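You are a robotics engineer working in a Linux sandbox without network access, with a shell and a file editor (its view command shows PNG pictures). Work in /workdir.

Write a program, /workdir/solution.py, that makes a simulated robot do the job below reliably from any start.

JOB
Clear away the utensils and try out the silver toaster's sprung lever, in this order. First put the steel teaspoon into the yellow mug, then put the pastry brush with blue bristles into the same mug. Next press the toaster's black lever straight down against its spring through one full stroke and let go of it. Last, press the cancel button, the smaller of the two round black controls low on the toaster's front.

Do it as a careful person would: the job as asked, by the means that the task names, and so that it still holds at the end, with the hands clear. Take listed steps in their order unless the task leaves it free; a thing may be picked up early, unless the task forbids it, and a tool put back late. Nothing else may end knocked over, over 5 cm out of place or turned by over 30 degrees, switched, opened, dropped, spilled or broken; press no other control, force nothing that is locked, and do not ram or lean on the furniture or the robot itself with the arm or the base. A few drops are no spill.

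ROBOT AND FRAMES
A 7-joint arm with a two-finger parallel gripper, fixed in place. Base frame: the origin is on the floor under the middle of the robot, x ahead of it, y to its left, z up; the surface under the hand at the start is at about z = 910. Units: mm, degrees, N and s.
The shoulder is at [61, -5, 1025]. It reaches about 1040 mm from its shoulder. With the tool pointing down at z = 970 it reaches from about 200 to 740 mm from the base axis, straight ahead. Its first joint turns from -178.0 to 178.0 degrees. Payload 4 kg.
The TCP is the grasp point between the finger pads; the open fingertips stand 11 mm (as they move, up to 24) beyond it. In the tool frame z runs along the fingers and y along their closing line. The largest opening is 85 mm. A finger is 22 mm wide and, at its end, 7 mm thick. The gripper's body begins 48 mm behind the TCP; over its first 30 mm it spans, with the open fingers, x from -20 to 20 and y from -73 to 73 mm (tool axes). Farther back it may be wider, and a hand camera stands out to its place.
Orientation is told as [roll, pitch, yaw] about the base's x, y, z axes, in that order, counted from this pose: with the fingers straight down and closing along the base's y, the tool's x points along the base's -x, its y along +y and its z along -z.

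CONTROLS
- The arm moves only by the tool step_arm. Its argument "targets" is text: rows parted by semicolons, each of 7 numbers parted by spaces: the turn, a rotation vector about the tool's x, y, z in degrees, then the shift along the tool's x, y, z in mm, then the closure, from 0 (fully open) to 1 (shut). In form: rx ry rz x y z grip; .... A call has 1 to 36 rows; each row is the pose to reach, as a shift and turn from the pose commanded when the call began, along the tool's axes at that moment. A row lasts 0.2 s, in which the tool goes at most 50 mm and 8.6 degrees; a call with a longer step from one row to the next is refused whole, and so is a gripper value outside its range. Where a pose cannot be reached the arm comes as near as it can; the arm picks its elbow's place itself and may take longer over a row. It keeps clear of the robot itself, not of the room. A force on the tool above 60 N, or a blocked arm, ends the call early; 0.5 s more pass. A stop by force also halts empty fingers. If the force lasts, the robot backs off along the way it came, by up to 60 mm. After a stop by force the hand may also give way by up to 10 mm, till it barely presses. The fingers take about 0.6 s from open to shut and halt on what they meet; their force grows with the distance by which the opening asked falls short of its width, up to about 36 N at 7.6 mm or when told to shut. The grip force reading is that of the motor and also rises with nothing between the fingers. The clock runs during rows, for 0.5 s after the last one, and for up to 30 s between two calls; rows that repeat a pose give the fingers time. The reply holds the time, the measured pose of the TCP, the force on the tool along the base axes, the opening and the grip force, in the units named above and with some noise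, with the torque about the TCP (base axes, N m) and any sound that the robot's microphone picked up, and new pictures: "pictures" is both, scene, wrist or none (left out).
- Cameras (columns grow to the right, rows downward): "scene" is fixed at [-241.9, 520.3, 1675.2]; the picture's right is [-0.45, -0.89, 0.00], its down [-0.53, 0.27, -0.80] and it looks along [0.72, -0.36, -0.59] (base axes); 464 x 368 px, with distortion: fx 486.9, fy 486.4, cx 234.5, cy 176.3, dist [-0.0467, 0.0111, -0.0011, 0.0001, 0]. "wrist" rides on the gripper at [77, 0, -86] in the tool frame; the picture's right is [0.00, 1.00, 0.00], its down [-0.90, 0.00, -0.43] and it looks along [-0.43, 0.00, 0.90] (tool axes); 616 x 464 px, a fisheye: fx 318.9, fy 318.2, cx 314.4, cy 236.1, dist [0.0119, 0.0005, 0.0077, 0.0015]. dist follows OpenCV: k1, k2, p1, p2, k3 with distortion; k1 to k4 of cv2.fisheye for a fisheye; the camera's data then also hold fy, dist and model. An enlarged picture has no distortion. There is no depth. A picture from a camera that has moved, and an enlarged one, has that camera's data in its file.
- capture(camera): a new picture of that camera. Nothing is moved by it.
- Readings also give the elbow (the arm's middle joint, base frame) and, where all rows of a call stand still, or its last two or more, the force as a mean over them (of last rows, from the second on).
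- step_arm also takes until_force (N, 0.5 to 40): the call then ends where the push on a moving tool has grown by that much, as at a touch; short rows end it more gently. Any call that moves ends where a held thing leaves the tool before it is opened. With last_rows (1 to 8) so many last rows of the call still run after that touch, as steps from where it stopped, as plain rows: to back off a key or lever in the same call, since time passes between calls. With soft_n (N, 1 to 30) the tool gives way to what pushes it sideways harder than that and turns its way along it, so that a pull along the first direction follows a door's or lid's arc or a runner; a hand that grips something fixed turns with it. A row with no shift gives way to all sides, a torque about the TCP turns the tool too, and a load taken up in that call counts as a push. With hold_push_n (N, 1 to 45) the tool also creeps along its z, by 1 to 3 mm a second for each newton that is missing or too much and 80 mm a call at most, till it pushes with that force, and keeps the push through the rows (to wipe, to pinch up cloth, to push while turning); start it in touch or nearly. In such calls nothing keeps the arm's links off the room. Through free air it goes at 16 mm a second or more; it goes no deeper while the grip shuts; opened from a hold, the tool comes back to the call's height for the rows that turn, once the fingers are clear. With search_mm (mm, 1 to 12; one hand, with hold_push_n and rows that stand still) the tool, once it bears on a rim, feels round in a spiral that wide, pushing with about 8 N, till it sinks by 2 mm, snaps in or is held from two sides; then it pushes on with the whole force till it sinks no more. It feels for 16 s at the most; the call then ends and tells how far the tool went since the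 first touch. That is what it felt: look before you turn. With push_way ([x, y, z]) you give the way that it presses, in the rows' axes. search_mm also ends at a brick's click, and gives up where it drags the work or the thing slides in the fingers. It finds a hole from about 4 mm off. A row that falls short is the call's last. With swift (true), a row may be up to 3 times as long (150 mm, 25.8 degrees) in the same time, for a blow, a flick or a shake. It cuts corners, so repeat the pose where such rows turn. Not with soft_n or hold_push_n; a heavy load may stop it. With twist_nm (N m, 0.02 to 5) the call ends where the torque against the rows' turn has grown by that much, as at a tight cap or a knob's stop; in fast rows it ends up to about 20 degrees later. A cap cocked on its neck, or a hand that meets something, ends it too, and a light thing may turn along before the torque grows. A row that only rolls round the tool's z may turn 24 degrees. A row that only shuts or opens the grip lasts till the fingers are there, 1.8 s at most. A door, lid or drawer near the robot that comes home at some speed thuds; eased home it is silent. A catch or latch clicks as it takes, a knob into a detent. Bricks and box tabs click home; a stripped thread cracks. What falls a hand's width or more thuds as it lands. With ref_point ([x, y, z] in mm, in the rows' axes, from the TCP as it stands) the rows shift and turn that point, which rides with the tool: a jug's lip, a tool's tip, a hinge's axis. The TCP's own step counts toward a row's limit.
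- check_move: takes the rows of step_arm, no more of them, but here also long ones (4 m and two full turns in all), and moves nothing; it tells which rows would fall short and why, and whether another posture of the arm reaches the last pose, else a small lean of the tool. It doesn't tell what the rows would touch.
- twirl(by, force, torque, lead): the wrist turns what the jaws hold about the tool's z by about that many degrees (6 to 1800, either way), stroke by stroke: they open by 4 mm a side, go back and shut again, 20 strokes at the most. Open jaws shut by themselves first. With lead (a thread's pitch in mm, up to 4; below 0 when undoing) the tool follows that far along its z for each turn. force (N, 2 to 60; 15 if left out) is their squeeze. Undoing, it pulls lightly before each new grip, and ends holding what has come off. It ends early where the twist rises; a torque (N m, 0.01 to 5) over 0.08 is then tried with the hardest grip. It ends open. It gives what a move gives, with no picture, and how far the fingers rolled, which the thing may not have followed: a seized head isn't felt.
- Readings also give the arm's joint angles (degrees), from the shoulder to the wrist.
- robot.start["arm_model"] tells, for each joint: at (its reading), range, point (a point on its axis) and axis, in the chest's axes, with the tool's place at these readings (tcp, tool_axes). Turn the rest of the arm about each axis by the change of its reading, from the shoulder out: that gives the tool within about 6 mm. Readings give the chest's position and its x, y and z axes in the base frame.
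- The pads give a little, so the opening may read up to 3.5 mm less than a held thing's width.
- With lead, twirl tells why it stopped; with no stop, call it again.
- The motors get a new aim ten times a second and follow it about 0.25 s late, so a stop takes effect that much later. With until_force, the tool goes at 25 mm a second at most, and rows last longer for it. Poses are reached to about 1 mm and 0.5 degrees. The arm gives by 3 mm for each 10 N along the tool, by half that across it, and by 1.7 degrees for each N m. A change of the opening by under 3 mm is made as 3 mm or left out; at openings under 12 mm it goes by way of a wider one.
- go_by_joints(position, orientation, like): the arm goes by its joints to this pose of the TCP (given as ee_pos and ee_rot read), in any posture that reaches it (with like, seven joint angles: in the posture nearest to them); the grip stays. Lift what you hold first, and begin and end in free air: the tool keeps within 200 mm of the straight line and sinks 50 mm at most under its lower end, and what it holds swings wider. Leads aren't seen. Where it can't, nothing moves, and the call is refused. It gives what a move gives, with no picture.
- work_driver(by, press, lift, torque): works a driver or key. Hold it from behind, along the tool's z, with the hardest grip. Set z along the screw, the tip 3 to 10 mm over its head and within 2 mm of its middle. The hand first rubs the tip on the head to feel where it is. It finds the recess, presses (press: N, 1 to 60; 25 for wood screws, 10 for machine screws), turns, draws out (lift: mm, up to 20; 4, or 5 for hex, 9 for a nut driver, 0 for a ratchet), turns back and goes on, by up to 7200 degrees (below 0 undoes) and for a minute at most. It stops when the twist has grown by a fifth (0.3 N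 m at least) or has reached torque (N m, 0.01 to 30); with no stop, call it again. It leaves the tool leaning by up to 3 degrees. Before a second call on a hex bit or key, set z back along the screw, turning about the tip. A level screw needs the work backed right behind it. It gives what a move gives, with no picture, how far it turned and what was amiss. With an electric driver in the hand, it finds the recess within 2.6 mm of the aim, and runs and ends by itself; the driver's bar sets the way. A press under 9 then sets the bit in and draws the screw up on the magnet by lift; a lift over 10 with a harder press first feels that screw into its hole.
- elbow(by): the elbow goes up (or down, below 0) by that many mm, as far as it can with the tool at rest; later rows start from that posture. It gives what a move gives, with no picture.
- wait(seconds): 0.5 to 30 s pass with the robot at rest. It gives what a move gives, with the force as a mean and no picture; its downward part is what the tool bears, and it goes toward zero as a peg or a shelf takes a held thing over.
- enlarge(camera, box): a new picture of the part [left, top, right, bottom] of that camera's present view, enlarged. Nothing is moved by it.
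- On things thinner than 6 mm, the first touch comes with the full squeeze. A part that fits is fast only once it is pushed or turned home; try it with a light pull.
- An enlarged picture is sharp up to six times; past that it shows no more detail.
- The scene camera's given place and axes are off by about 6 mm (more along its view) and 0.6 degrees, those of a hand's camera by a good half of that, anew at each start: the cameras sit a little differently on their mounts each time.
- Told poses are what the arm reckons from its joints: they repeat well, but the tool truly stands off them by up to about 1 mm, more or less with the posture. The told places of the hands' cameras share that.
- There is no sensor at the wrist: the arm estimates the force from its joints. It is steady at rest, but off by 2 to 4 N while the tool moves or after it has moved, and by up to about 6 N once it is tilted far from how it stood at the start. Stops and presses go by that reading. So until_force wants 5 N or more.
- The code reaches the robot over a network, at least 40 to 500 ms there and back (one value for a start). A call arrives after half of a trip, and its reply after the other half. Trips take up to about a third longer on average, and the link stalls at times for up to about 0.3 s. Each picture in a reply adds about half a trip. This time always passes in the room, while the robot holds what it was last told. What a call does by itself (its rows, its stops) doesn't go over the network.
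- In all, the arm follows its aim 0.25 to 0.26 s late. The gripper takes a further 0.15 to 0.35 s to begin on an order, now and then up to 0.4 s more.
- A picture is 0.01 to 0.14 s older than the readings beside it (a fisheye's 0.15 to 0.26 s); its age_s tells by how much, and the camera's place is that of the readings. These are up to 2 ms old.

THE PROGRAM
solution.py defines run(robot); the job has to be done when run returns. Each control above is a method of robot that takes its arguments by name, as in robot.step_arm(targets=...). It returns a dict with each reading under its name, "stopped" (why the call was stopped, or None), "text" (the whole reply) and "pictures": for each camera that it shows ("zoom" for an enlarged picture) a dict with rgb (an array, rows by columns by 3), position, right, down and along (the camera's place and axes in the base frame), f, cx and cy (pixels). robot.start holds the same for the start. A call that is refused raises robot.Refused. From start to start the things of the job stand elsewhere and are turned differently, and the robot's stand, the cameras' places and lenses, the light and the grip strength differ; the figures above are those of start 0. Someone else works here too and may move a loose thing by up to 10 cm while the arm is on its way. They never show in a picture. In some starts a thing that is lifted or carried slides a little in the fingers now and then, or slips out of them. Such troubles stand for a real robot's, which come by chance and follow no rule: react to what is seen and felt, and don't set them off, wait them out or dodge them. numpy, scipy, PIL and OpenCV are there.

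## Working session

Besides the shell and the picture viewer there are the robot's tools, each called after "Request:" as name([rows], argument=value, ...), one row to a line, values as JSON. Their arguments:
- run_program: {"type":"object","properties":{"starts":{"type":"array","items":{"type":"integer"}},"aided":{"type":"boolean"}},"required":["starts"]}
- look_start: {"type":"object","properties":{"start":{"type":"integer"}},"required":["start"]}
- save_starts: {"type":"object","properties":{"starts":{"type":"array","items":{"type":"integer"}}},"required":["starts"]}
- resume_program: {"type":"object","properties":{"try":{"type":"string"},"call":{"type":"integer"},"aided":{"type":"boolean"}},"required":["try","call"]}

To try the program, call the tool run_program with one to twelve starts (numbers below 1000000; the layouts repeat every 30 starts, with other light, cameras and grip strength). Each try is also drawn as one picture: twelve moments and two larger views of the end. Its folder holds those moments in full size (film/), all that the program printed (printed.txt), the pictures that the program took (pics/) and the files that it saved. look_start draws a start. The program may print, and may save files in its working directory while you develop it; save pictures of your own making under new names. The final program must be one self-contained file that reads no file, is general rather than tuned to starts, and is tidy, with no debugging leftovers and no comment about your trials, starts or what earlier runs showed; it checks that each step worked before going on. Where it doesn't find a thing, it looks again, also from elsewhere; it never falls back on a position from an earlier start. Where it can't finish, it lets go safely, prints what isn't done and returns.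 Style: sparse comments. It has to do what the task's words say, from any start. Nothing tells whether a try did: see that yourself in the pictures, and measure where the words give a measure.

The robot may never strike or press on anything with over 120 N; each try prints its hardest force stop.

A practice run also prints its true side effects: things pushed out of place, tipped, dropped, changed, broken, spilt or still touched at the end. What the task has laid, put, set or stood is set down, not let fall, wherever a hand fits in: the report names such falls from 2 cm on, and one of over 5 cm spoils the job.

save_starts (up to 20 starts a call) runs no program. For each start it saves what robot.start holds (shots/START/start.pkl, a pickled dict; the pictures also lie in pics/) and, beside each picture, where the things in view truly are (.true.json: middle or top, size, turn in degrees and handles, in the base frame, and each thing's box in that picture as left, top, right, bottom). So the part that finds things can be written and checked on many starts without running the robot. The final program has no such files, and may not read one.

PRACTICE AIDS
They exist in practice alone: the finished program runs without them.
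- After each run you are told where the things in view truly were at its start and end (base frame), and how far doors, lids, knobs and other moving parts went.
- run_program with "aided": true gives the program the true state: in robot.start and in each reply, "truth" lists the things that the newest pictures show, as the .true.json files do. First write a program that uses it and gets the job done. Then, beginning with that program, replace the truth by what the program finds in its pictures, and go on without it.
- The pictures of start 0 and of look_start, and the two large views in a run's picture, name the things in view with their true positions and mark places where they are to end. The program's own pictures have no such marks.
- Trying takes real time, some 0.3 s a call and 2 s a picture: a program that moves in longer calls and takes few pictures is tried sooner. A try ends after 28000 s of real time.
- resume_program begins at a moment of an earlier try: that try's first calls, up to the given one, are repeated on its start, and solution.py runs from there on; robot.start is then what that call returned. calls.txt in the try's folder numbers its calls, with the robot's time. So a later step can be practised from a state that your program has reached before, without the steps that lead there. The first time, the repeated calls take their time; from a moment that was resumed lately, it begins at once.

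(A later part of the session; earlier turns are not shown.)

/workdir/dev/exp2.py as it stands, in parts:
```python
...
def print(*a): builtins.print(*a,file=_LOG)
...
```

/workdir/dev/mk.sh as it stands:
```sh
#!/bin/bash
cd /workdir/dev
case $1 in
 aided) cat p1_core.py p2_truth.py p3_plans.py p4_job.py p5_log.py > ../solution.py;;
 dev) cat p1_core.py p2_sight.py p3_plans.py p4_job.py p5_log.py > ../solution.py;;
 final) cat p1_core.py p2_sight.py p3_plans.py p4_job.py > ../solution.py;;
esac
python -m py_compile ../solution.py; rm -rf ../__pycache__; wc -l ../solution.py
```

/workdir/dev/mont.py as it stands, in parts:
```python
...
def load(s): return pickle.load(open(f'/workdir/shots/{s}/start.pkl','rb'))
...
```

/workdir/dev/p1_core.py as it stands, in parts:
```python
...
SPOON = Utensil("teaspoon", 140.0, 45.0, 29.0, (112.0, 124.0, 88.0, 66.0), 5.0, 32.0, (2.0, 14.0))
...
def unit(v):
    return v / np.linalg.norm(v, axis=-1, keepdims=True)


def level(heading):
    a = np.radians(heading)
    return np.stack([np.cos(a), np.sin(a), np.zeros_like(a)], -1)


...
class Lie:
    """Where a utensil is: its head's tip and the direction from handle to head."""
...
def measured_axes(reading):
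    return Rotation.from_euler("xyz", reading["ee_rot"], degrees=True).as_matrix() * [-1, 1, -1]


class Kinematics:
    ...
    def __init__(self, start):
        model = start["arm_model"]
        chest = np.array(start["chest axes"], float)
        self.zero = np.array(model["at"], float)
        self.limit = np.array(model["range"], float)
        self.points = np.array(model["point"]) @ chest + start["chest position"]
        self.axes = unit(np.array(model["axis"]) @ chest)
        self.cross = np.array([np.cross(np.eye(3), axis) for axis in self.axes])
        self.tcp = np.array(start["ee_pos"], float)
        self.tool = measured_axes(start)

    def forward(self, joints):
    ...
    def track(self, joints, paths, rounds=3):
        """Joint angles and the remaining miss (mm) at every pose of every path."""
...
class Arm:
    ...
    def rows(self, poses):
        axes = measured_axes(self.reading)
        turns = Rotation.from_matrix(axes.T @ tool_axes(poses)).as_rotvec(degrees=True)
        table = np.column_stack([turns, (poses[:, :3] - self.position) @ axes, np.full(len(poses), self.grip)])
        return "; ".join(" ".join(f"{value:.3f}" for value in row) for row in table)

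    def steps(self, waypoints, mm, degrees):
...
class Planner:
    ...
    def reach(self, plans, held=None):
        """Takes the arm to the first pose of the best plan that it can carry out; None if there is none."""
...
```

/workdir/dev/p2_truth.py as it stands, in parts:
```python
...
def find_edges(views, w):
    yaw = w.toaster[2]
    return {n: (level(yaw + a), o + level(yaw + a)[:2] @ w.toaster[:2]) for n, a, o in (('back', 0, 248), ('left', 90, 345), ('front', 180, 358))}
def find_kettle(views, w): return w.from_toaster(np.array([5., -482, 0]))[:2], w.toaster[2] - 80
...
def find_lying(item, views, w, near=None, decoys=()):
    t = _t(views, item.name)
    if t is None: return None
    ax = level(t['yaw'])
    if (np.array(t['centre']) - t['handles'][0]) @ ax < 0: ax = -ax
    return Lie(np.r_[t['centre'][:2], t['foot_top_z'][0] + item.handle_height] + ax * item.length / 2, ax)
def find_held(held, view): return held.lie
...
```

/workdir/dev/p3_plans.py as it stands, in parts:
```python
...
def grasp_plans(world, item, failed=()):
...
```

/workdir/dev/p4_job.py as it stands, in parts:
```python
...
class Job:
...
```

Request:
run_program(starts=[0,9], aided=true)

```text
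start 0: the program ran to its end; ended at 91 s after 94 calls; force stops 0; side effects: none; picture: runs/009_start0/film.png
truly, at the start (base frame, mm): teaspoon middle [446.0, 427.0, 917.0], turned 135.0 degrees; mug middle [339.0, -28.0, 957.0], turned -1.0 degrees; pastry brush middle [570.0, 250.0, 1105.0], turned 0.0 degrees; toaster lever middle [571.0, 250.0, 1036.0], slid to -0.0 (shut 0.0, open 76.0); toaster cancel button middle [465.0, 280.0, 948.0], slid to -0.0 (shut 0.0, open 2.0); kettle lid middle [608.0, -236.0, 1125.0], turned to -0.0 degrees (shut 0.0, open 82.0); kettle middle [612.0, -263.0, 1024.0], turned -80.0 degrees; kettle switch middle [521.0, -304.0, 948.0], turned to 0.0 degrees (shut 0.0, open 14.0); kettle base middle [607.0, -232.0, 921.0], turned -80.0 degrees; toaster browning dial middle [462.0, 220.0, 948.0], turned to 100.0 degrees (shut 0.0, open 250.0)
truly, at the end (base frame, mm): teaspoon middle [446.0, 427.0, 917.0], turned 135.0 degrees; mug middle [339.0, -28.0, 957.0], turned -1.0 degrees; pastry brush middle [570.0, 250.0, 1105.0], turned 0.0 degrees; toaster lever middle [571.0, 250.0, 1036.0], slid to -0.0 (shut 0.0, open 76.0); toaster cancel button middle [465.0, 280.0, 948.0], slid to -0.0 (shut 0.0, open 2.0); kettle switch middle [521.0, -304.0, 948.0], turned to 0.0 degrees (shut 0.0, open 14.0); kettle lid middle [608.0, -236.0, 1125.0], turned to -0.0 degrees (shut 0.0, open 82.0); kettle middle [612.0, -263.0, 1024.0], turned -80.0 degrees; kettle base middle [607.0, -232.0, 921.0], turned -80.0 degrees
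truly, parts that move: toaster lever slides from 0 (shut) to 76 (open) mm: -0 at the start, -0 to -0 on the way, -0 at the end; toaster cancel button slides from 0 (shut) to 2 (open) mm: -0 at the start, -0 to -0 on the way, -0 at the end; kettle lid turns from 0 (shut) to 82 (open) degrees: -0 at the start, -0 to -0 on the way, -0 at the end; kettle switch turns from 0 (shut) to 14 (open) degrees: 0 at the start, 0 to 0 on the way, 0 at the end; toaster browning dial turns from 0 (shut) to 250 (open) degrees: 100 at the start, 100 to 100 on the way, 100 at the end
Not done: put the teaspoon into the mug; put the pastry brush into the mug; press the toaster's lever; press the cancel button (there is no clear way for the hand).

start 9: the program ran to its end; ended at 313 s after 143 calls; force stops 0; side effects: none; picture: runs/009_start9/film.png
truly, at the start (base frame, mm): teaspoon middle [309.0, 220.0, 917.0], turned 139.0 degrees; mug middle [499.0, 25.0, 957.0], turned -30.0 degrees; pastry brush middle [520.0, 250.0, 1105.0], turned 0.0 degrees; toaster lever middle [521.0, 250.0, 1036.0], slid to -0.0 (shut 0.0, open 76.0); toaster cancel button middle [415.0, 280.0, 948.0], slid to -0.0 (shut 0.0, open 2.0); toaster middle [552.0, 250.0, 1005.0], turned -90.0 degrees; toaster browning dial middle [412.0, 220.0, 948.0], turned to 100.0 degrees (shut 0.0, open 250.0); toaster plug middle [788.0, 70.0, 1080.0], turned -90.0 degrees
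truly, at the end (base frame, mm): teaspoon middle [499.0, 15.0, 983.0], turned 93.0 degrees; mug middle [499.0, 25.0, 957.0], turned -30.0 degrees; pastry brush middle [511.0, 20.0, 1007.0], turned 152.0 degrees; toaster lever middle [521.0, 250.0, 1036.0], slid to -0.0 (shut 0.0, open 76.0); toaster cancel button middle [415.0, 280.0, 948.0], slid to -0.0 (shut 0.0, open 2.0); toaster browning dial middle [412.0, 220.0, 948.0], turned to 100.0 degrees (shut 0.0, open 250.0); toaster middle [552.0, 250.0, 1005.0], turned -90.0 degrees
truly, parts that move: toaster lever slides from 0 (shut) to 76 (open) mm: -0 at the start, -0 to 75.6 on the way, -0 at the end; toaster cancel button slides from 0 (shut) to 2 (open) mm: -0 at the start, -0 to 1.6 on the way, -0 at the end; toaster browning dial turns from 0 (shut) to 250 (open) degrees: 100 at the start, 100 to 100 on the way, 100 at the end; kettle lid turns from 0 (shut) to 82 (open) degrees: -0 at the start, -0 to -0 on the way, -0 at the end; kettle switch turns from 0 (shut) to 14 (open) degrees: 0 at the start, 0 to 0 on the way, 0 at the end
```

```bash
cd /workdir && tail -n +14 runs/009_start0/log.txt | cut -c1-200; echo; tail -n +14 runs/009_start9/log.txt | grep -v -E "find_(mug|held)" | cut -c1-190
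```

```text
  find_lying teaspoon -> Lie([396.5, 476.5, 915.0] yaw 135.0 z 0.00)  [0.0s]
  find_lying pastry brush -> Lie([673.0, 250.0, 1105.5] yaw 0.0 z 0.00)  [0.0s]
> pick_up teaspoon
  open_to 32.0 -> None t=41.8 [278.1, -316.2, 1225.5] [305, 4, 0] F=[-1, 1, 0] w=32.3 q=[-20, 10, 46, 66, -8, 104, 8]   [0.0s]
  check_move refused
  check_move refused
  check_move refused
  check_move refused
  check_move refused
  check_move refused
  check_move refused
  check_move refused
  check_move refused
  check_move refused
  check_move refused
  check_move refused
  check_move refused
  check_move refused
  check_move refused
  check_move refused
  check_move refused
  check_move refused
  check_move refused
  check_move refused
  check_move refused
  check_move refused
  check_move refused
  check_move refused
  check_move refused
  check_move refused
  check_move refused
  check_move refused
  check_move refused
  check_move refused
  check_move refused
  check_move refused
  check_move refused
  check_move refused
  check_move refused
  check_move refused
  reach  -> None t=41.8 [278.1, -316.2, 1225.5] [305, 4, 0] F=[-1, 1, 0] w=32.3 q=[-20, 10, 46, 66, -8, 104, 8]   [8.6s]
> unwind 
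  reach  -> Plan(0.3 None) t=66.4 [279.6, -316.3, 1144.1] [305, 4, 0] F=[-1, -1, 0] w=32.3 q=[-18, 8, 45, 82, -6, 88, 7]   [0.6s]
  check_move refused
  check_move refused
  check_move refused
  check_move refused
  check_move refused
  check_move refused
  check_move refused
  check_move refused
  check_move refused
  check_move refused
  check_move refused
  check_move refused
  check_move refused
  check_move refused
  check_move refused
  check_move refused
  check_move refused
  check_move refused
  check_move refused
  check_move refused
  check_move refused
  check_move refused
  check_move refused
  check_move refused
  check_move refused
  check_move refused
  check_move refused
  check_move refused
  check_move refused
  check_move refused
  check_move refused
  check_move refused
  check_move refused
  check_move refused
  check_move refused
  check_move refused
  reach  -> None t=66.4 [279.6, -316.3, 1144.1] [305, 4, 0] F=[-1, -1, 0] w=32.3 q=[-18, 8, 45, 82, -6, 88, 7]   [8.7s]
  pick_up raised Blocked there is no clear way for the hand
> withdraw 
> unwind 
  reach  -> Plan(0.0 None) t=91.3 [279.8, -316.4, 1145.6] [305, 4, 0] F=[-1, -1, -1] w=32.3 q=[-18, 7, 45, 82, -5, 88, 7]   [0.6s]

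  find_lying teaspoon -> Lie([256.2, 265.9, 915.0] yaw 139.0 z 0.00)  [0.0s]
  find_lying pastry brush -> Lie([623.0, 250.0, 1105.5] yaw 0.0 z 0.00)  [0.0s]
> pick_up teaspoon
  open_to 32.0 -> None t=45.8 [280.2, -316.1, 1225.0] [-415, 4, 0] F=[2, 0, -2] w=32.4 q=[-15, 11, 53, 66, -9, 104, 10]   [0.0s]
  check_move refused
  check_move refused
  check_move refused
  check_move refused
  check_move refused
  reach  -> Plan(3.0 Grip(h112 t17 b-7 o13)) t=59.7 [332.8, 178.0, 1029.3] [-221, 17, -7] F=[1, 0, -2] w=32.4 q=[28, 5, 13, 107, -20, 73, 132]   [0.7s]
  open_to 47.4 -> None t=61.7 [333.6, 177.5, 1029.6] [-221, 17, -7] F=[0, 1, -3] w=47.2 q=[28, 5, 13, 107, -20, 73, 132]   [0.0s]
  look 8 pick_up t=63.1 tea=[309.0, 220.0, 917.0],139.0,0 mug=[499.0, 25.0, 957.0],-30.0,0 pas=[520.0, 250.0, 1105.0],0.0,0
  find_lying teaspoon -> Lie([256.2, 265.9, 915.0] yaw 139.0 z 0.00)  [0.0s]
  look 9 pick_up t=66.6 tea=[254.0, 167.0, 917.0],141.0,13 mug=[499.0, 25.0, 957.0],-30.0,0 pas=[520.0, 250.0, 1105.0],0.0,0
  find_lying teaspoon -> Lie([199.6, 211.1, 912.0] yaw 141.0 z 0.00)  [0.0s]
> pick_up teaspoon
  open_to 32.0 -> None t=70.8 [333.3, 178.3, 1033.7] [-221, 17, -7] F=[-1, 1, -3] w=32.4 q=[26, 5, 12, 107, -20, 73, 132]   [0.0s]
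  reach  -> Plan(0.8 Grip(h112 t17 b0 o0)) t=74.2 [288.9, 138.7, 1023.6] [-219, 17, 0] F=[0, 2, -3] w=32.4 q=[26, 3, 12, 111, -15, 77, 131]   [0.7s]
  open_to 32.0 -> None t=74.2 [288.9, 138.7, 1023.6] [-219, 17, 0] F=[0, 2, -3] w=32.4 q=[26, 3, 12, 111, -15, 77, 131]   [0.0s]
  look 10 pick_up t=75.6 tea=[254.0, 167.0, 917.0],141.0,13 mug=[499.0, 25.0, 957.0],-30.0,0 pas=[520.0, 250.0, 1105.0],0.0,0
  find_lying teaspoon -> Lie([199.6, 211.1, 912.0] yaw 141.0 z 0.00)  [0.0s]
  look 11 pick_up t=79.0 tea=[254.0, 167.0, 917.0],141.0,13 mug=[499.0, 25.0, 957.0],-30.0,0 pas=[520.0, 250.0, 1105.0],0.0,0
  find_lying teaspoon -> Lie([199.6, 211.1, 912.0] yaw 141.0 z 0.00)  [0.0s]
  feel 6 3.0 -> False t=82.3 [289.0, 138.7, 938.7] [-219, 17, 0] F=[-1, 1, -2] w=32.4 q=[24, 10, 11, 121, -17, 61, 137]   [0.0s]
  feel 5 1.0 -> True t=84.7 [289.0, 138.8, 935.6] [-219, 17, 0] F=[-1, 0, -2] w=32.4 q=[24, 10, 10, 122, -18, 60, 138]  stopped in row 7: the force on the tool changed by [0.0s]
  feel 5 1.0 -> True t=86.4 [289.1, 138.9, 935.7] [-219, 17, 0] F=[0, 0, -3] w=32.4 q=[24, 10, 10, 122, -18, 60, 138]  stopped in row 4: the force on the tool changed by [0.0s]
> pick_up teaspoon
  open_to 32.0 -> None t=88.4 [288.5, 138.8, 1023.3] [-219, 17, 0] F=[0, 0, -4] w=32.4 q=[24, 3, 10, 111, -14, 77, 131]   [0.0s]
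  reach  -> Plan(0.7 Grip(h112 t25 b0 o0)) t=92.1 [291.1, 138.4, 1022.8] [-219, 25, 0] F=[-2, 1, -3] w=32.4 q=[20, 8, 12, 109, -20, 82, 139]   [0.8s]
  open_to 32.0 -> None t=92.1 [291.1, 138.4, 1022.8] [-219, 25, 0] F=[-2, 1, -3] w=32.4 q=[20, 8, 12, 109, -20, 82, 139]   [0.0s]
  look 12 pick_up t=93.5 tea=[254.0, 167.0, 917.0],141.0,13 mug=[499.0, 25.0, 957.0],-30.0,0 pas=[520.0, 250.0, 1105.0],0.0,0
  find_lying teaspoon -> Lie([199.6, 211.1, 912.0] yaw 141.0 z 0.00)  [0.0s]
  look 13 pick_up t=96.8 tea=[254.0, 167.0, 917.0],141.0,13 mug=[499.0, 25.0, 957.0],-30.0,0 pas=[520.0, 250.0, 1105.0],0.0,0
  find_lying teaspoon -> Lie([199.6, 211.1, 912.0] yaw 141.0 z 0.00)  [0.0s]
  feel 6 3.0 -> False t=100.1 [290.3, 138.1, 938.6] [-219, 25, 0] F=[-1, 2, -3] w=32.4 q=[18, 15, 11, 118, -22, 68, 146]   [0.0s]
  feel 5 1.0 -> True t=102.4 [290.5, 138.2, 935.9] [-219, 25, 0] F=[-1, 1, -2] w=32.4 q=[18, 15, 11, 119, -22, 67, 146]  stopped in row 6: the force on the tool changed by [0.0s]
  feel 5 1.0 -> True t=104.0 [290.6, 138.2, 935.9] [-219, 25, 0] F=[-1, 1, -2] w=32.4 q=[18, 15, 11, 119, -22, 67, 146]  stopped in row 3: the force on the tool changed by [0.0s]
> pick_up teaspoon
  open_to 32.0 -> None t=106.0 [289.9, 137.3, 1023.6] [-219, 25, 0] F=[0, 1, -5] w=32.4 q=[19, 7, 10, 109, -19, 82, 139]   [0.0s]
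  reach  -> Plan(1.1 Grip(h112 t25 b0 o-7)) t=109.3 [294.5, 143.1, 1023.5] [-219, 25, 0] F=[0, 0, -2] w=32.4 q=[19, 8, 10, 108, -20, 82, 138]   [0.7s]
  open_to 41.8 -> None t=111.5 [294.4, 143.0, 1023.5] [-219, 25, 0] F=[0, 0, -2] w=42.5 q=[19, 8, 10, 108, -20, 82, 138]   [0.0s]
  look 14 pick_up t=112.9 tea=[254.0, 167.0, 917.0],141.0,13 mug=[499.0, 25.0, 957.0],-30.0,0 pas=[520.0, 250.0, 1105.0],0.0,0
  find_lying teaspoon -> Lie([199.6, 211.1, 912.0] yaw 141.0 z 0.00)  [0.0s]
  look 15 pick_up t=116.4 tea=[254.0, 167.0, 917.0],141.0,13 mug=[499.0, 25.0, 957.0],-30.0,0 pas=[520.0, 250.0, 1105.0],0.0,0
  find_lying teaspoon -> Lie([199.6, 211.1, 912.0] yaw 141.0 z 0.00)  [0.0s]
  feel 6 3.0 -> False t=119.8 [294.8, 142.8, 938.3] [-219, 25, 0] F=[1, 0, -2] w=42.5 q=[17, 15, 9, 118, -22, 67, 145]   [0.0s]
  feel 5 1.0 -> True t=122.0 [295.1, 142.6, 934.8] [-219, 25, 0] F=[-1, 1, -1] w=42.5 q=[17, 16, 9, 118, -22, 66, 146]  stopped in row 6: the force on the tool changed by [0.0s]
  open_to 0 -> None t=124.5 [295.3, 143.3, 938.0] [-219, 25, 0] F=[0, 1, 4] w=2.3 q=[17, 15, 9, 118, -22, 67, 145]   [0.0s]
  look 16 pick_up t=127.6 held c=[34.0, 3.0, 36.0] h=[15.0, -0.0, 29.0] tilt=87 z=[937.0, 977.0] mug=[499.0, 25.0, 957.0],-30.0,0 pas=[520.0, 250.0, 1105.0],0.0,0
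> put_in_mug 
  check_move refused
  check_move refused
  check_move refused
  check_move refused
  check_move refused
  check_move refused
  reach  -> Plan(0.5 (140, 0)) t=139.1 [496.7, 22.7, 1118.1] [-220, 0, 0] F=[-1, 2, -4] w=2.3 q=[11, 17, 12, 73, -4, 90, 141]   [3.2s]
  look 17 put_in_mug t=140.6 held c=[33.0, 3.0, 37.0] h=[15.0, 1.0, 30.0] tilt=92 z=[1041.0, 1121.0] mug=[499.0, 25.0, 957.0],-30.0,0 pas=[520.0, 250.0, 1105.0],0.0,0
  look 18 put_in_mug t=145.6 held c=[33.0, 3.0, 38.0] h=[16.0, 1.0, 30.0] tilt=99 z=[1033.0, 1176.0] mug=[499.0, 25.0, 957.0],-30.0,0 pas=[520.0, 250.0, 1105.0],0.0,0
  feel 6 5.0 -> False t=149.9 [482.6, 33.8, 1108.3] [-220, -56, 0] F=[1, 0, 0] w=2.3 q=[38, 5, -3, 116, 63, 67, 67]   [0.0s]
  feel 6 4.0 -> False t=154.3 [493.3, 25.8, 1046.0] [-220, -50, 0] F=[1, -1, -2] w=2.3 q=[34, 8, -1, 120, 64, 56, 65]   [0.0s]
  feel 5 1.5 -> True t=157.6 [493.2, 26.1, 1033.9] [-220, -50, 0] F=[2, 0, -1] w=2.3 q=[38, 10, 3, 121, 64, 55, 63]  stopped in row 11: the force on the tool changed b [0.0s]
  look 19 put_in_mug t=159.1 held c=[34.0, 4.0, 38.0] h=[16.0, 0.0, 30.0] tilt=98 z=[913.0, 1055.0] mug=[499.0, 25.0, 957.0],-30.0,0 pas=[520.0, 250.0, 1105.0],0.0,0
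  open_to 32.0 -> None t=161.5 [493.3, 26.2, 1034.0] [-220, -50, 0] F=[2, 0, -1] w=32.0 q=[38, 10, 3, 121, 64, 55, 63]   [0.0s]
> stands_in_mug teaspoon
  look 20 stands_in_mug t=164.9 tea=[503.0, 21.0, 983.0],113.0,99 mug=[499.0, 25.0, 957.0],-30.0,0 pas=[520.0, 250.0, 1105.0],0.0,0
  reach  -> Plan(0.3 None) t=174.9 [401.5, 29.1, 1150.7] [-356, 25, 0] F=[1, 0, -1] w=32.0 q=[16, -14, 8, 105, 4, 65, -6]   [0.7s]
  look 21 look_at t=176.3 tea=[503.0, 21.0, 983.0],113.0,99 mug=[499.0, 25.0, 957.0],-30.0,0 pas=[520.0, 250.0, 1105.0],0.0,0
  find_standing teaspoon -> Lie([9.1, 8.6, 7.4] yaw 116.6 z -0.94)  [0.0s]
> pick_up pastry brush
  open_to 42.0 -> None t=178.8 [401.5, 29.1, 1150.7] [-356, 25, 0] F=[0, 0, -1] w=41.9 q=[16, -14, 8, 104, 4, 65, -5]   [0.0s]
  reach  -> Plan(0.0 Grip(h132 t25 b0 o0)) t=183.3 [486.3, 250.2, 1216.2] [-360, 25, 0] F=[-1, 0, -2] w=41.9 q=[30, 11, -13, 68, 19, 82, -42]   [0.6s]
  open_to 42.0 -> None t=183.3 [486.3, 250.2, 1216.2] [-360, 25, 0] F=[-1, 0, -2] w=41.9 q=[30, 11, -13, 68, 19, 82, -42]   [0.0s]
  look 22 pick_up t=184.6 tea=[503.0, 21.0, 983.0],113.0,99 mug=[499.0, 25.0, 957.0],-30.0,0 pas=[520.0, 250.0, 1105.0],0.0,0
  find_lying pastry brush -> Lie([623.0, 250.0, 1105.5] yaw 0.0 z 0.00)  [0.0s]
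  look 23 pick_up t=188.0 tea=[503.0, 21.0, 983.0],113.0,99 mug=[499.0, 25.0, 957.0],-30.0,0 pas=[520.0, 250.0, 1105.0],0.0,0
  find_lying pastry brush -> Lie([623.0, 250.0, 1105.5] yaw 0.0 z 0.00)  [0.0s]
  feel 6 3.0 -> False t=191.3 [487.3, 249.6, 1130.3] [-360, 25, 0] F=[0, -1, 0] w=41.9 q=[30, 11, -13, 84, 20, 67, -47]   [0.0s]
  feel 5 1.0 -> False t=193.0 [486.3, 250.2, 1128.7] [-360, 25, 0] F=[-1, 0, -1] w=41.9 q=[30, 11, -13, 85, 20, 67, -47]   [0.0s]
  open_to 0 -> None t=195.4 [486.7, 250.5, 1128.1] [-360, 25, 0] F=[0, 0, -1] w=16.7 q=[30, 11, -13, 85, 21, 67, -47]   [0.0s]
  look 24 pick_up t=198.6 tea=[503.0, 21.0, 983.0],113.0,99 mug=[499.0, 25.0, 957.0],-30.0,0 held c=[21.0, 0.0, 35.0] h=[-15.0, -1.0, 19.0] tilt=1 z=[1143.0, 1156.0]
> put_in_mug 
  reach  -> Plan(0.3 (140, 0)) t=208.8 [484.5, 33.8, 1171.5] [-220, 0, 0] F=[0, 2, -2] w=16.7 q=[-6, 17, -16, 64, 5, 100, 132]   [0.9s]
  look 25 put_in_mug t=210.2 tea=[503.0, 21.0, 983.0],113.0,99 mug=[499.0, 25.0, 957.0],-30.0,0 held c=[20.0, 1.0, 34.0] h=[-14.0, 0.0, 19.0] tilt=25 z=[1088.0, 1185.0]
  look 26 put_in_mug t=215.4 tea=[503.0, 21.0, 983.0],113.0,99 mug=[499.0, 25.0, 957.0],-30.0,0 held c=[20.0, 0.0, 35.0] h=[-15.0, 1.0, 19.0] tilt=80 z=[1079.0, 1284.0]
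  feel 6 5.0 -> False t=221.5 [475.8, 40.5, 1127.7] [-220, -56, 0] F=[0, 1, 0] w=16.7 q=[17, 4, -28, 114, 63, 72, 69]   [0.0s]
  feel 6 4.0 -> False t=225.8 [483.3, 33.6, 1064.4] [-220, -50, 0] F=[0, 2, -1] w=16.7 q=[14, 8, -26, 118, 63, 63, 66]   [0.0s]
  feel 5 1.5 -> True t=228.6 [484.2, 33.6, 1055.8] [-220, -50, 0] F=[0, 0, 0] w=16.7 q=[14, 9, -26, 118, 63, 63, 65]  stopped in row 9: the force on the tool changed by [0.0s]
  look 27 put_in_mug t=229.9 tea=[499.0, 15.0, 983.0],94.0,105 mug=[499.0, 25.0, 957.0],-30.0,0 held c=[21.0, 1.0, 34.0] h=[-15.0, 0.0, 19.0] tilt=74 z=[917.0, 1118.0]
  open_to 42.0 -> None t=232.3 [484.1, 33.5, 1055.8] [-220, -50, 0] F=[0, 0, -1] w=42.5 q=[14, 9, -26, 118, 63, 62, 65]   [0.0s]
> stands_in_mug pastry brush
  look 28 stands_in_mug t=235.9 tea=[499.0, 15.0, 983.0],93.0,105 mug=[499.0, 25.0, 957.0],-30.0,0 pas=[511.0, 20.0, 1007.0],152.0,58
  reach  -> Plan(0.3 None) t=245.9 [401.5, 28.6, 1150.4] [-356, 25, 0] F=[-2, 2, 0] w=42.5 q=[-8, -14, -9, 104, -4, 65, 4]   [0.7s]
  look 29 look_at t=247.2 tea=[499.0, 15.0, 983.0],93.0,105 mug=[499.0, 25.0, 957.0],-30.0,0 pas=[511.0, 20.0, 1007.0],152.0,58
  find_standing pastry brush -> Lie([-19.6, 12.2, 9.6] yaw 150.9 z -0.85)  [0.0s]
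> press_lever 
  open_to 0 -> None t=249.9 [401.7, 28.7, 1150.7] [-356, 25, 0] F=[-1, 2, 0] w=0.0 q=[-8, -14, -9, 104, -4, 65, 4]   [0.0s]
  reach  -> Plan(0.1 None) t=259.3 [357.5, 250.7, 1186.3] [-180, -28, 0] F=[0, 0, -1] w=0.0 q=[25, -2, -31, 90, 22, 77, 122]   [0.5s]
  look 30 inspect_toaster t=260.7 tea=[499.0, 15.0, 983.0],93.0,105 mug=[499.0, 25.0, 957.0],-30.0,0 pas=[511.0, 20.0, 1007.0],152.0,58
  refine_toaster  -> ([552.0, 250.0, 0.0], 0.0)  [0.0s]
  reach  -> Plan(0.2 (0, -15)) t=264.1 [394.6, 249.4, 1137.4] [-180, -15, 0] F=[-1, 2, -1] w=0.0 q=[21, 7, -27, 85, 14, 79, 131]   [0.7s]
  look 31 press_lever t=265.5 tea=[499.0, 15.0, 983.0],93.0,105 mug=[499.0, 25.0, 957.0],-30.0,0 pas=[511.0, 20.0, 1007.0],152.0,58
  refine_toaster  -> ([552.0, 250.0, 0.0], 0.0)  [0.0s]
  feel 13 4.0 -> False t=272.5 [394.1, 250.8, 1032.8] [-180, -15, 0] F=[-1, 0, -1] w=0.0 q=[21, 10, -27, 101, 17, 60, 126]   [0.0s]
  feel 8 1.0 -> True t=277.2 [393.4, 250.4, 1022.1] [-180, -15, 0] F=[0, 1, 0] w=0.0 q=[22, 11, -27, 103, 19, 59, 123]  stopped in row 18: the force on the tool changed b [0.0s]
  reach  -> Plan(0.1 None) t=283.1 [358.4, 250.3, 1185.6] [-180, -28, 0] F=[0, 1, -3] w=0.0 q=[25, -2, -31, 90, 22, 77, 122]   [0.6s]
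  look 32 inspect_toaster t=284.5 tea=[499.0, 15.0, 983.0],93.0,105 mug=[499.0, 25.0, 957.0],-30.0,0 pas=[511.0, 20.0, 1007.0],152.0,58 lever=75.4
  refine_toaster  -> ([552.0, 250.0, 0.0], 76.0)  [0.0s]
> press_cancel 
  reach  -> Plan(0.8 (0, -48)) t=289.0 [339.8, 279.9, 975.3] [-180, -48, 0] F=[-1, 1, 0] w=0.0 q=[62, 15, -21, 129, 70, 57, 46]   [0.6s]
  look 33 press_cancel t=290.5 tea=[499.0, 15.0, 983.0],93.0,105 mug=[499.0, 25.0, 957.0],-30.0,0 pas=[511.0, 20.0, 1007.0],152.0,58 lever=75.4
  refine_toaster  -> ([552.0, 250.0, 0.0], 76.0)  [0.0s]
  feel 8 1.0 -> True t=297.4 [390.3, 280.0, 956.3] [-180, -48, 0] F=[-4, 2, 0] w=0.0 q=[56, 18, -17, 129, 79, 51, 45]  stopped in row 18: the force on the tool changed b [0.0s]
  reach  -> Plan(0.1 None) t=304.2 [358.8, 250.7, 1185.6] [-180, -28, 0] F=[-1, 2, -2] w=0.0 q=[57, -3, -1, 90, 24, 78, 120]   [0.6s]
  look 34 inspect_toaster t=305.6 tea=[499.0, 15.0, 983.0],93.0,105 mug=[499.0, 25.0, 957.0],-30.0,0 pas=[511.0, 20.0, 1007.0],152.0,58
  refine_toaster  -> ([552.0, 250.0, 0.0], 0.0)  [0.0s]
> withdraw 
> unwind 
  reach  -> Plan(0.2 None) t=312.6 [316.4, 276.9, 1144.4] [-312, 4, 0] F=[0, 2, -2] w=0.0 q=[58, 6, 13, 82, -1, 88, 2]   [0.4s]
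```

```bash
cd /workdir && sed -n 15,22p runs/009_start0/calls.txt; cat > dev/exp3.py <<'E'

def run(robot):
    job=Job(robot); arm=job.arm; w=job.world
    w.toaster=np.array([602.,250,0]); w.edges=find_edges(None,w); w.kettle,w.kettle_handle=find_kettle(None,w); w.mug=np.array([320.,-28]); 
    w.lying[SPOON]=Lie(np.array([396.5,476.5,915]),level(135))
    np.set_printoptions(suppress=True,linewidth=150)
    n=[0]
    def can(self,wp):
        n[0]+=1
        if n[0]>2: raise SystemExit
        print(np.round(wp).astype(int).tolist())
        for mm,d in ((120,30),(60,12)):
            poses=self.steps(wp,mm,d)[:36]; r=robot.check_move(targets=self.rows(poses)); print(len(poses),str(r)[:420])
        j,m=self.kinematics.track(self.joints,poses[None]); print(j[0,::4].round().astype(int).tolist())
        return False
    Arm.can_follow=can
    job.planner.reach(grasp_plans(w,SPOON))
E
cat dev/p1_core.py dev/p2_truth.py dev/p3_plans.py dev/p4_job.py dev/exp3.py > solution.py
```

```text
15 34.2 s step_arm
16 37.4 s step_arm
17 39.4 s step_arm
18 41.8 s step_arm
19 43.2 s check_move
20 43.6 s check_move
21 44.0 s check_move
22 44.3 s check_move
```

Request:
resume_program(try="009_start0", call=19)

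```text
start 0: the program ran to its end; ended at 43 s after 0 calls; force stops 0; side effects: none; picture: runs/010_start0/film.png
truly, at the start (base frame, mm): teaspoon middle [446.0, 427.0, 917.0], turned 135.0 degrees; mug middle [339.0, -28.0, 957.0], turned -1.0 degrees; pastry brush middle [570.0, 250.0, 1105.0], turned 0.0 degrees; toaster lever middle [571.0, 250.0, 1036.0], slid to -0.0 (shut 0.0, open 76.0); toaster cancel button middle [465.0, 280.0, 948.0], slid to -0.0 (shut 0.0, open 2.0); kettle lid middle [608.0, -236.0, 1125.0], turned to -0.0 degrees (shut 0.0, open 82.0); kettle middle [612.0, -263.0, 1024.0], turned -80.0 degrees; kettle switch middle [521.0, -304.0, 948.0], turned to 0.0 degrees (shut 0.0, open 14.0); kettle base middle [607.0, -232.0, 921.0], turned -80.0 degrees; toaster browning dial middle [462.0, 220.0, 948.0], turned to 100.0 degrees (shut 0.0, open 250.0)
truly, at the end (base frame, mm): teaspoon middle [446.0, 427.0, 917.0], turned 135.0 degrees; mug middle [339.0, -28.0, 957.0], turned -1.0 degrees; pastry brush middle [570.0, 250.0, 1105.0], turned 0.0 degrees; toaster lever middle [571.0, 250.0, 1036.0], slid to -0.0 (shut 0.0, open 76.0); toaster cancel button middle [465.0, 280.0, 948.0], slid to -0.0 (shut 0.0, open 2.0); kettle lid middle [608.0, -236.0, 1125.0], turned to -0.0 degrees (shut 0.0, open 82.0); kettle switch middle [521.0, -304.0, 948.0], turned to 0.0 degrees (shut 0.0, open 14.0); kettle middle [612.0, -263.0, 1024.0], turned -80.0 degrees
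truly, parts that move: toaster lever slides from 0 (shut) to 76 (open) mm: -0 at the start, -0 to -0 on the way, -0 at the end; toaster cancel button slides from 0 (shut) to 2 (open) mm: -0 at the start, -0 to -0 on the way, -0 at the end; kettle lid turns from 0 (shut) to 82 (open) degrees: -0 at the start, -0 to -0 on the way, -0 at the end; kettle switch turns from 0 (shut) to 14 (open) degrees: 0 at the start, 0 to 0 on the way, 0 at the end; toaster browning dial turns from 0 (shut) to 250 (open) degrees: 100 at the start, 100 to 100 on the way, 100 at the end
```

```bash
cd /workdir && python - <<'E'
import pickle,numpy as np
s=pickle.load(open('/workdir/shots/0/start.pkl','rb'))
m=s['arm_model']; print({k:m[k] for k in m if k not in('point','axis','range')}); print(s['chest position'],s['chest axes'],s['ee_pos'],s['ee_rot'])
E
cat runs/010_start0/printed.txt | head; cat runs/010_start0/calls.txt | tail -3
```

```text
{'at': [12.37, 2.01, 29.06, 70.16, -1.04, 108.03, -163.72], 'slides': [False, False, False, False, False, False, False], 'tcp': [367.7, -79.9, 208.3], 'tool_axes': [[-1.0, 0.0012, -0.0009], [0.0012, 1.0, 0.0], [0.0009, 0.0, -1.0]]}
[0.1, -0.0, 1024.9] [[1.0, -0.0002, 0.0], [0.0002, 1.0, 0.0], [0.0, 0.0, 1.0]] [367.7, -80.1, 1233.3] [0.0, -0.1, -0.1]
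17 39.4 s step_arm
18 41.8 s step_arm
19 43.2 s check_move
```

```bash
cd /workdir && python - <<'E'
s=open('dev/p1_core.py').read()
s=s.replace('''        self.tcp = np.array(start["ee_pos"], float)
        self.tool = measured_axes(start)
''','''        self.tcp = np.array(model["tcp"]) @ chest + start["chest position"]
        self.tool = Rotation.from_matrix((np.array(model["tool_axes"]) @ chest).T).as_matrix()
''')
open('dev/p1_core.py','w').write(s)
E
sed -i 's/    job.planner.reach(grasp_plans(w,SPOON))/    print(arm.pose,arm.joints,robot.start["arm_model"]["at"]); print(job.planner.reach(grasp_plans(w,SPOON)))/' dev/exp3.py
cat dev/p1_core.py dev/p2_truth.py dev/p3_plans.py dev/p4_job.py dev/exp3.py > solution.py
```

```text
(no output)
```

Request:
resume_program(try="009_start0", call=18)

```text
start 0: the program ran to its end; ended at 44 s after 4 calls; force stops 0; side effects: none; picture: runs/011_start0/film.png
truly, at the start (base frame, mm): teaspoon middle [446.0, 427.0, 917.0], turned 135.0 degrees; mug middle [339.0, -28.0, 957.0], turned -1.0 degrees; pastry brush middle [570.0, 250.0, 1105.0], turned 0.0 degrees; toaster lever middle [571.0, 250.0, 1036.0], slid to -0.0 (shut 0.0, open 76.0); toaster cancel button middle [465.0, 280.0, 948.0], slid to -0.0 (shut 0.0, open 2.0); kettle lid middle [608.0, -236.0, 1125.0], turned to -0.0 degrees (shut 0.0, open 82.0); kettle middle [612.0, -263.0, 1024.0], turned -80.0 degrees; kettle switch middle [521.0, -304.0, 948.0], turned to 0.0 degrees (shut 0.0, open 14.0); kettle base middle [607.0, -232.0, 921.0], turned -80.0 degrees; toaster browning dial middle [462.0, 220.0, 948.0], turned to 100.0 degrees (shut 0.0, open 250.0)
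truly, at the end (base frame, mm): teaspoon middle [446.0, 427.0, 917.0], turned 135.0 degrees; mug middle [339.0, -28.0, 957.0], turned -1.0 degrees; pastry brush middle [570.0, 250.0, 1105.0], turned 0.0 degrees; toaster lever middle [571.0, 250.0, 1036.0], slid to -0.0 (shut 0.0, open 76.0); toaster cancel button middle [465.0, 280.0, 948.0], slid to -0.0 (shut 0.0, open 2.0); kettle lid middle [608.0, -236.0, 1125.0], turned to -0.0 degrees (shut 0.0, open 82.0); kettle switch middle [521.0, -304.0, 948.0], turned to 0.0 degrees (shut 0.0, open 14.0); kettle middle [612.0, -263.0, 1024.0], turned -80.0 degrees
truly, parts that move: toaster lever slides from 0 (shut) to 76 (open) mm: -0 at the start, -0 to -0 on the way, -0 at the end; toaster cancel button slides from 0 (shut) to 2 (open) mm: -0 at the start, -0 to -0 on the way, -0 at the end; kettle lid turns from 0 (shut) to 82 (open) degrees: -0 at the start, -0 to -0 on the way, -0 at the end; kettle switch turns from 0 (shut) to 14 (open) degrees: 0 at the start, 0 to 0 on the way, 0 at the end; toaster browning dial turns from 0 (shut) to 250 (open) degrees: 100 at the start, 100 to 100 on the way, 100 at the end
.    9.5  46.4  65.5  -8.  103.7   8.3] [12.37, 2.01, 29.06, 70.16, -1.04, 108.03, -163.72]
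[[282, -322, 1223, -56, 4, 0], [210, -31, 1186, 0, 3, 0], [340, 178, 1189, 107, 2, 0], [441, 391, 1091, 149, 6, 0], [481, 402, 1024, 135, 2, 0], [481, 402, 934, 135, 2, 0]]
14 {'stopped': None, 'text': 'would fall short: row 11, 12, 13, 14 (row 11: joint 6, 7 at its end (1 is at the shoulder); short by 14.0 mm and 51.0 degrees; another posture of the arm reaches the last pose)', 'would fall short': 'row 11, 12, 13, 14 (row 11: joint 6, 7 at its end (1 is at the shoulder); short by 14.0 mm and 51.0 degrees; another posture of the arm reaches the last pose)', 'pictures': {}}
27 {'stopped': None, 'text': 'would fall short: row 21, 22, 23, 24, 25, 26, 27 (row 21: joint 6, 7 at its end (1 is at the shoulder); short by 9.0 mm and 52.0 degrees; another posture of the arm reaches the last pose)', 'would fall short': 'row 21, 22, 23, 24, 25, 26, 27 (row 21: joint 6, 7 at its end (1 is at the shoulder); short by 9.0 mm and 52.0 degrees; another posture of the arm reaches the last pose)', 'pictures'
[[-21, 10, 47, 65, -9, 103, 8], [1, -18, 23, 92, 7, 101, 4], [13, -21, 7, 97, 2, 101, 13], [25, -12, 5, 91, -1, 99, 38], [32, 0, 4, 81, -2, 99, 68], [38, 20, -2, 66, -3, 94, 92], [42, 40, -1, 53, -1, 87, 92]]
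[[278, -317, 1225, -55, 4, 0], [457, -11, 1205, -2, 4, 0], [401, 297, 1201, 83, 3, 0], [470, 437, 1064, 136, -2, 0], [485, 406, 1024, 135, 2, 0], [485, 406, 934, 135, 2, 0]]
13 {'stopped': None, 'text': 'would fall short: row 11, 12, 13 (row 11: joint 6, 7 at its end (1 is at the shoulder); short by 14.0 mm and 68.0 degrees; another posture of the arm reaches the last pose)', 'would fall short': 'row 11, 12, 13 (row 11: joint 6, 7 at its end (1 is at the shoulder); short by 14.0 mm and 68.0 degrees; another posture of the arm reaches the last pose)', 'pictures': {}}
25 {'stopped': None, 'text': 'would fall short: row 21, 22, 23, 24, 25 (row 21: joint 6, 7 at its end (1 is at the shoulder); short by 8.0 mm and 76.0 degrees; another posture of the arm reaches the last pose)', 'would fall short': 'row 21, 22, 23, 24, 25 (row 21: joint 6, 7 at its end (1 is at the shoulder); short by 8.0 mm and 76.0 degrees; another posture of the arm reaches the last pose)', 'pictures': {}}
[[-20, 10, 46, 65, -8, 104, 8], [6, 3, 28, 73, -2, 100, 1], [20, 8, 15, 69, -3, 99, 11], [30, 12, 4, 65, -3, 101, 28], [38, 23, -5, 53, 0, 102, 49], [43, 39, -11, 43, 8, 98, 78], [36, 44, -13, 63, 7, 74, 87]]
```

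```bash
cd /workdir && python - <<'E'
s=open('dev/p1_core.py').read()
s=s.replace('''        table = np.column_stack([turns,''','''        for before, turn in zip(turns, turns[1:]):
            if np.linalg.norm(turn - before) > 180:
                turn -= 360 * unit(turn)
        table = np.column_stack([turns,''')
open('dev/p1_core.py','w').write(s)
s=open('dev/p2_truth.py').read()
s=s.replace("t['foot_top_z'][0] + item.handle_height]","(910 if t['foot_top_z'][0] < 1000 else 1100) + item.handle_height]")
open('dev/p2_truth.py','w').write(s)
E
dev/mk.sh aided
```

```text
1201 ../solution.py
```

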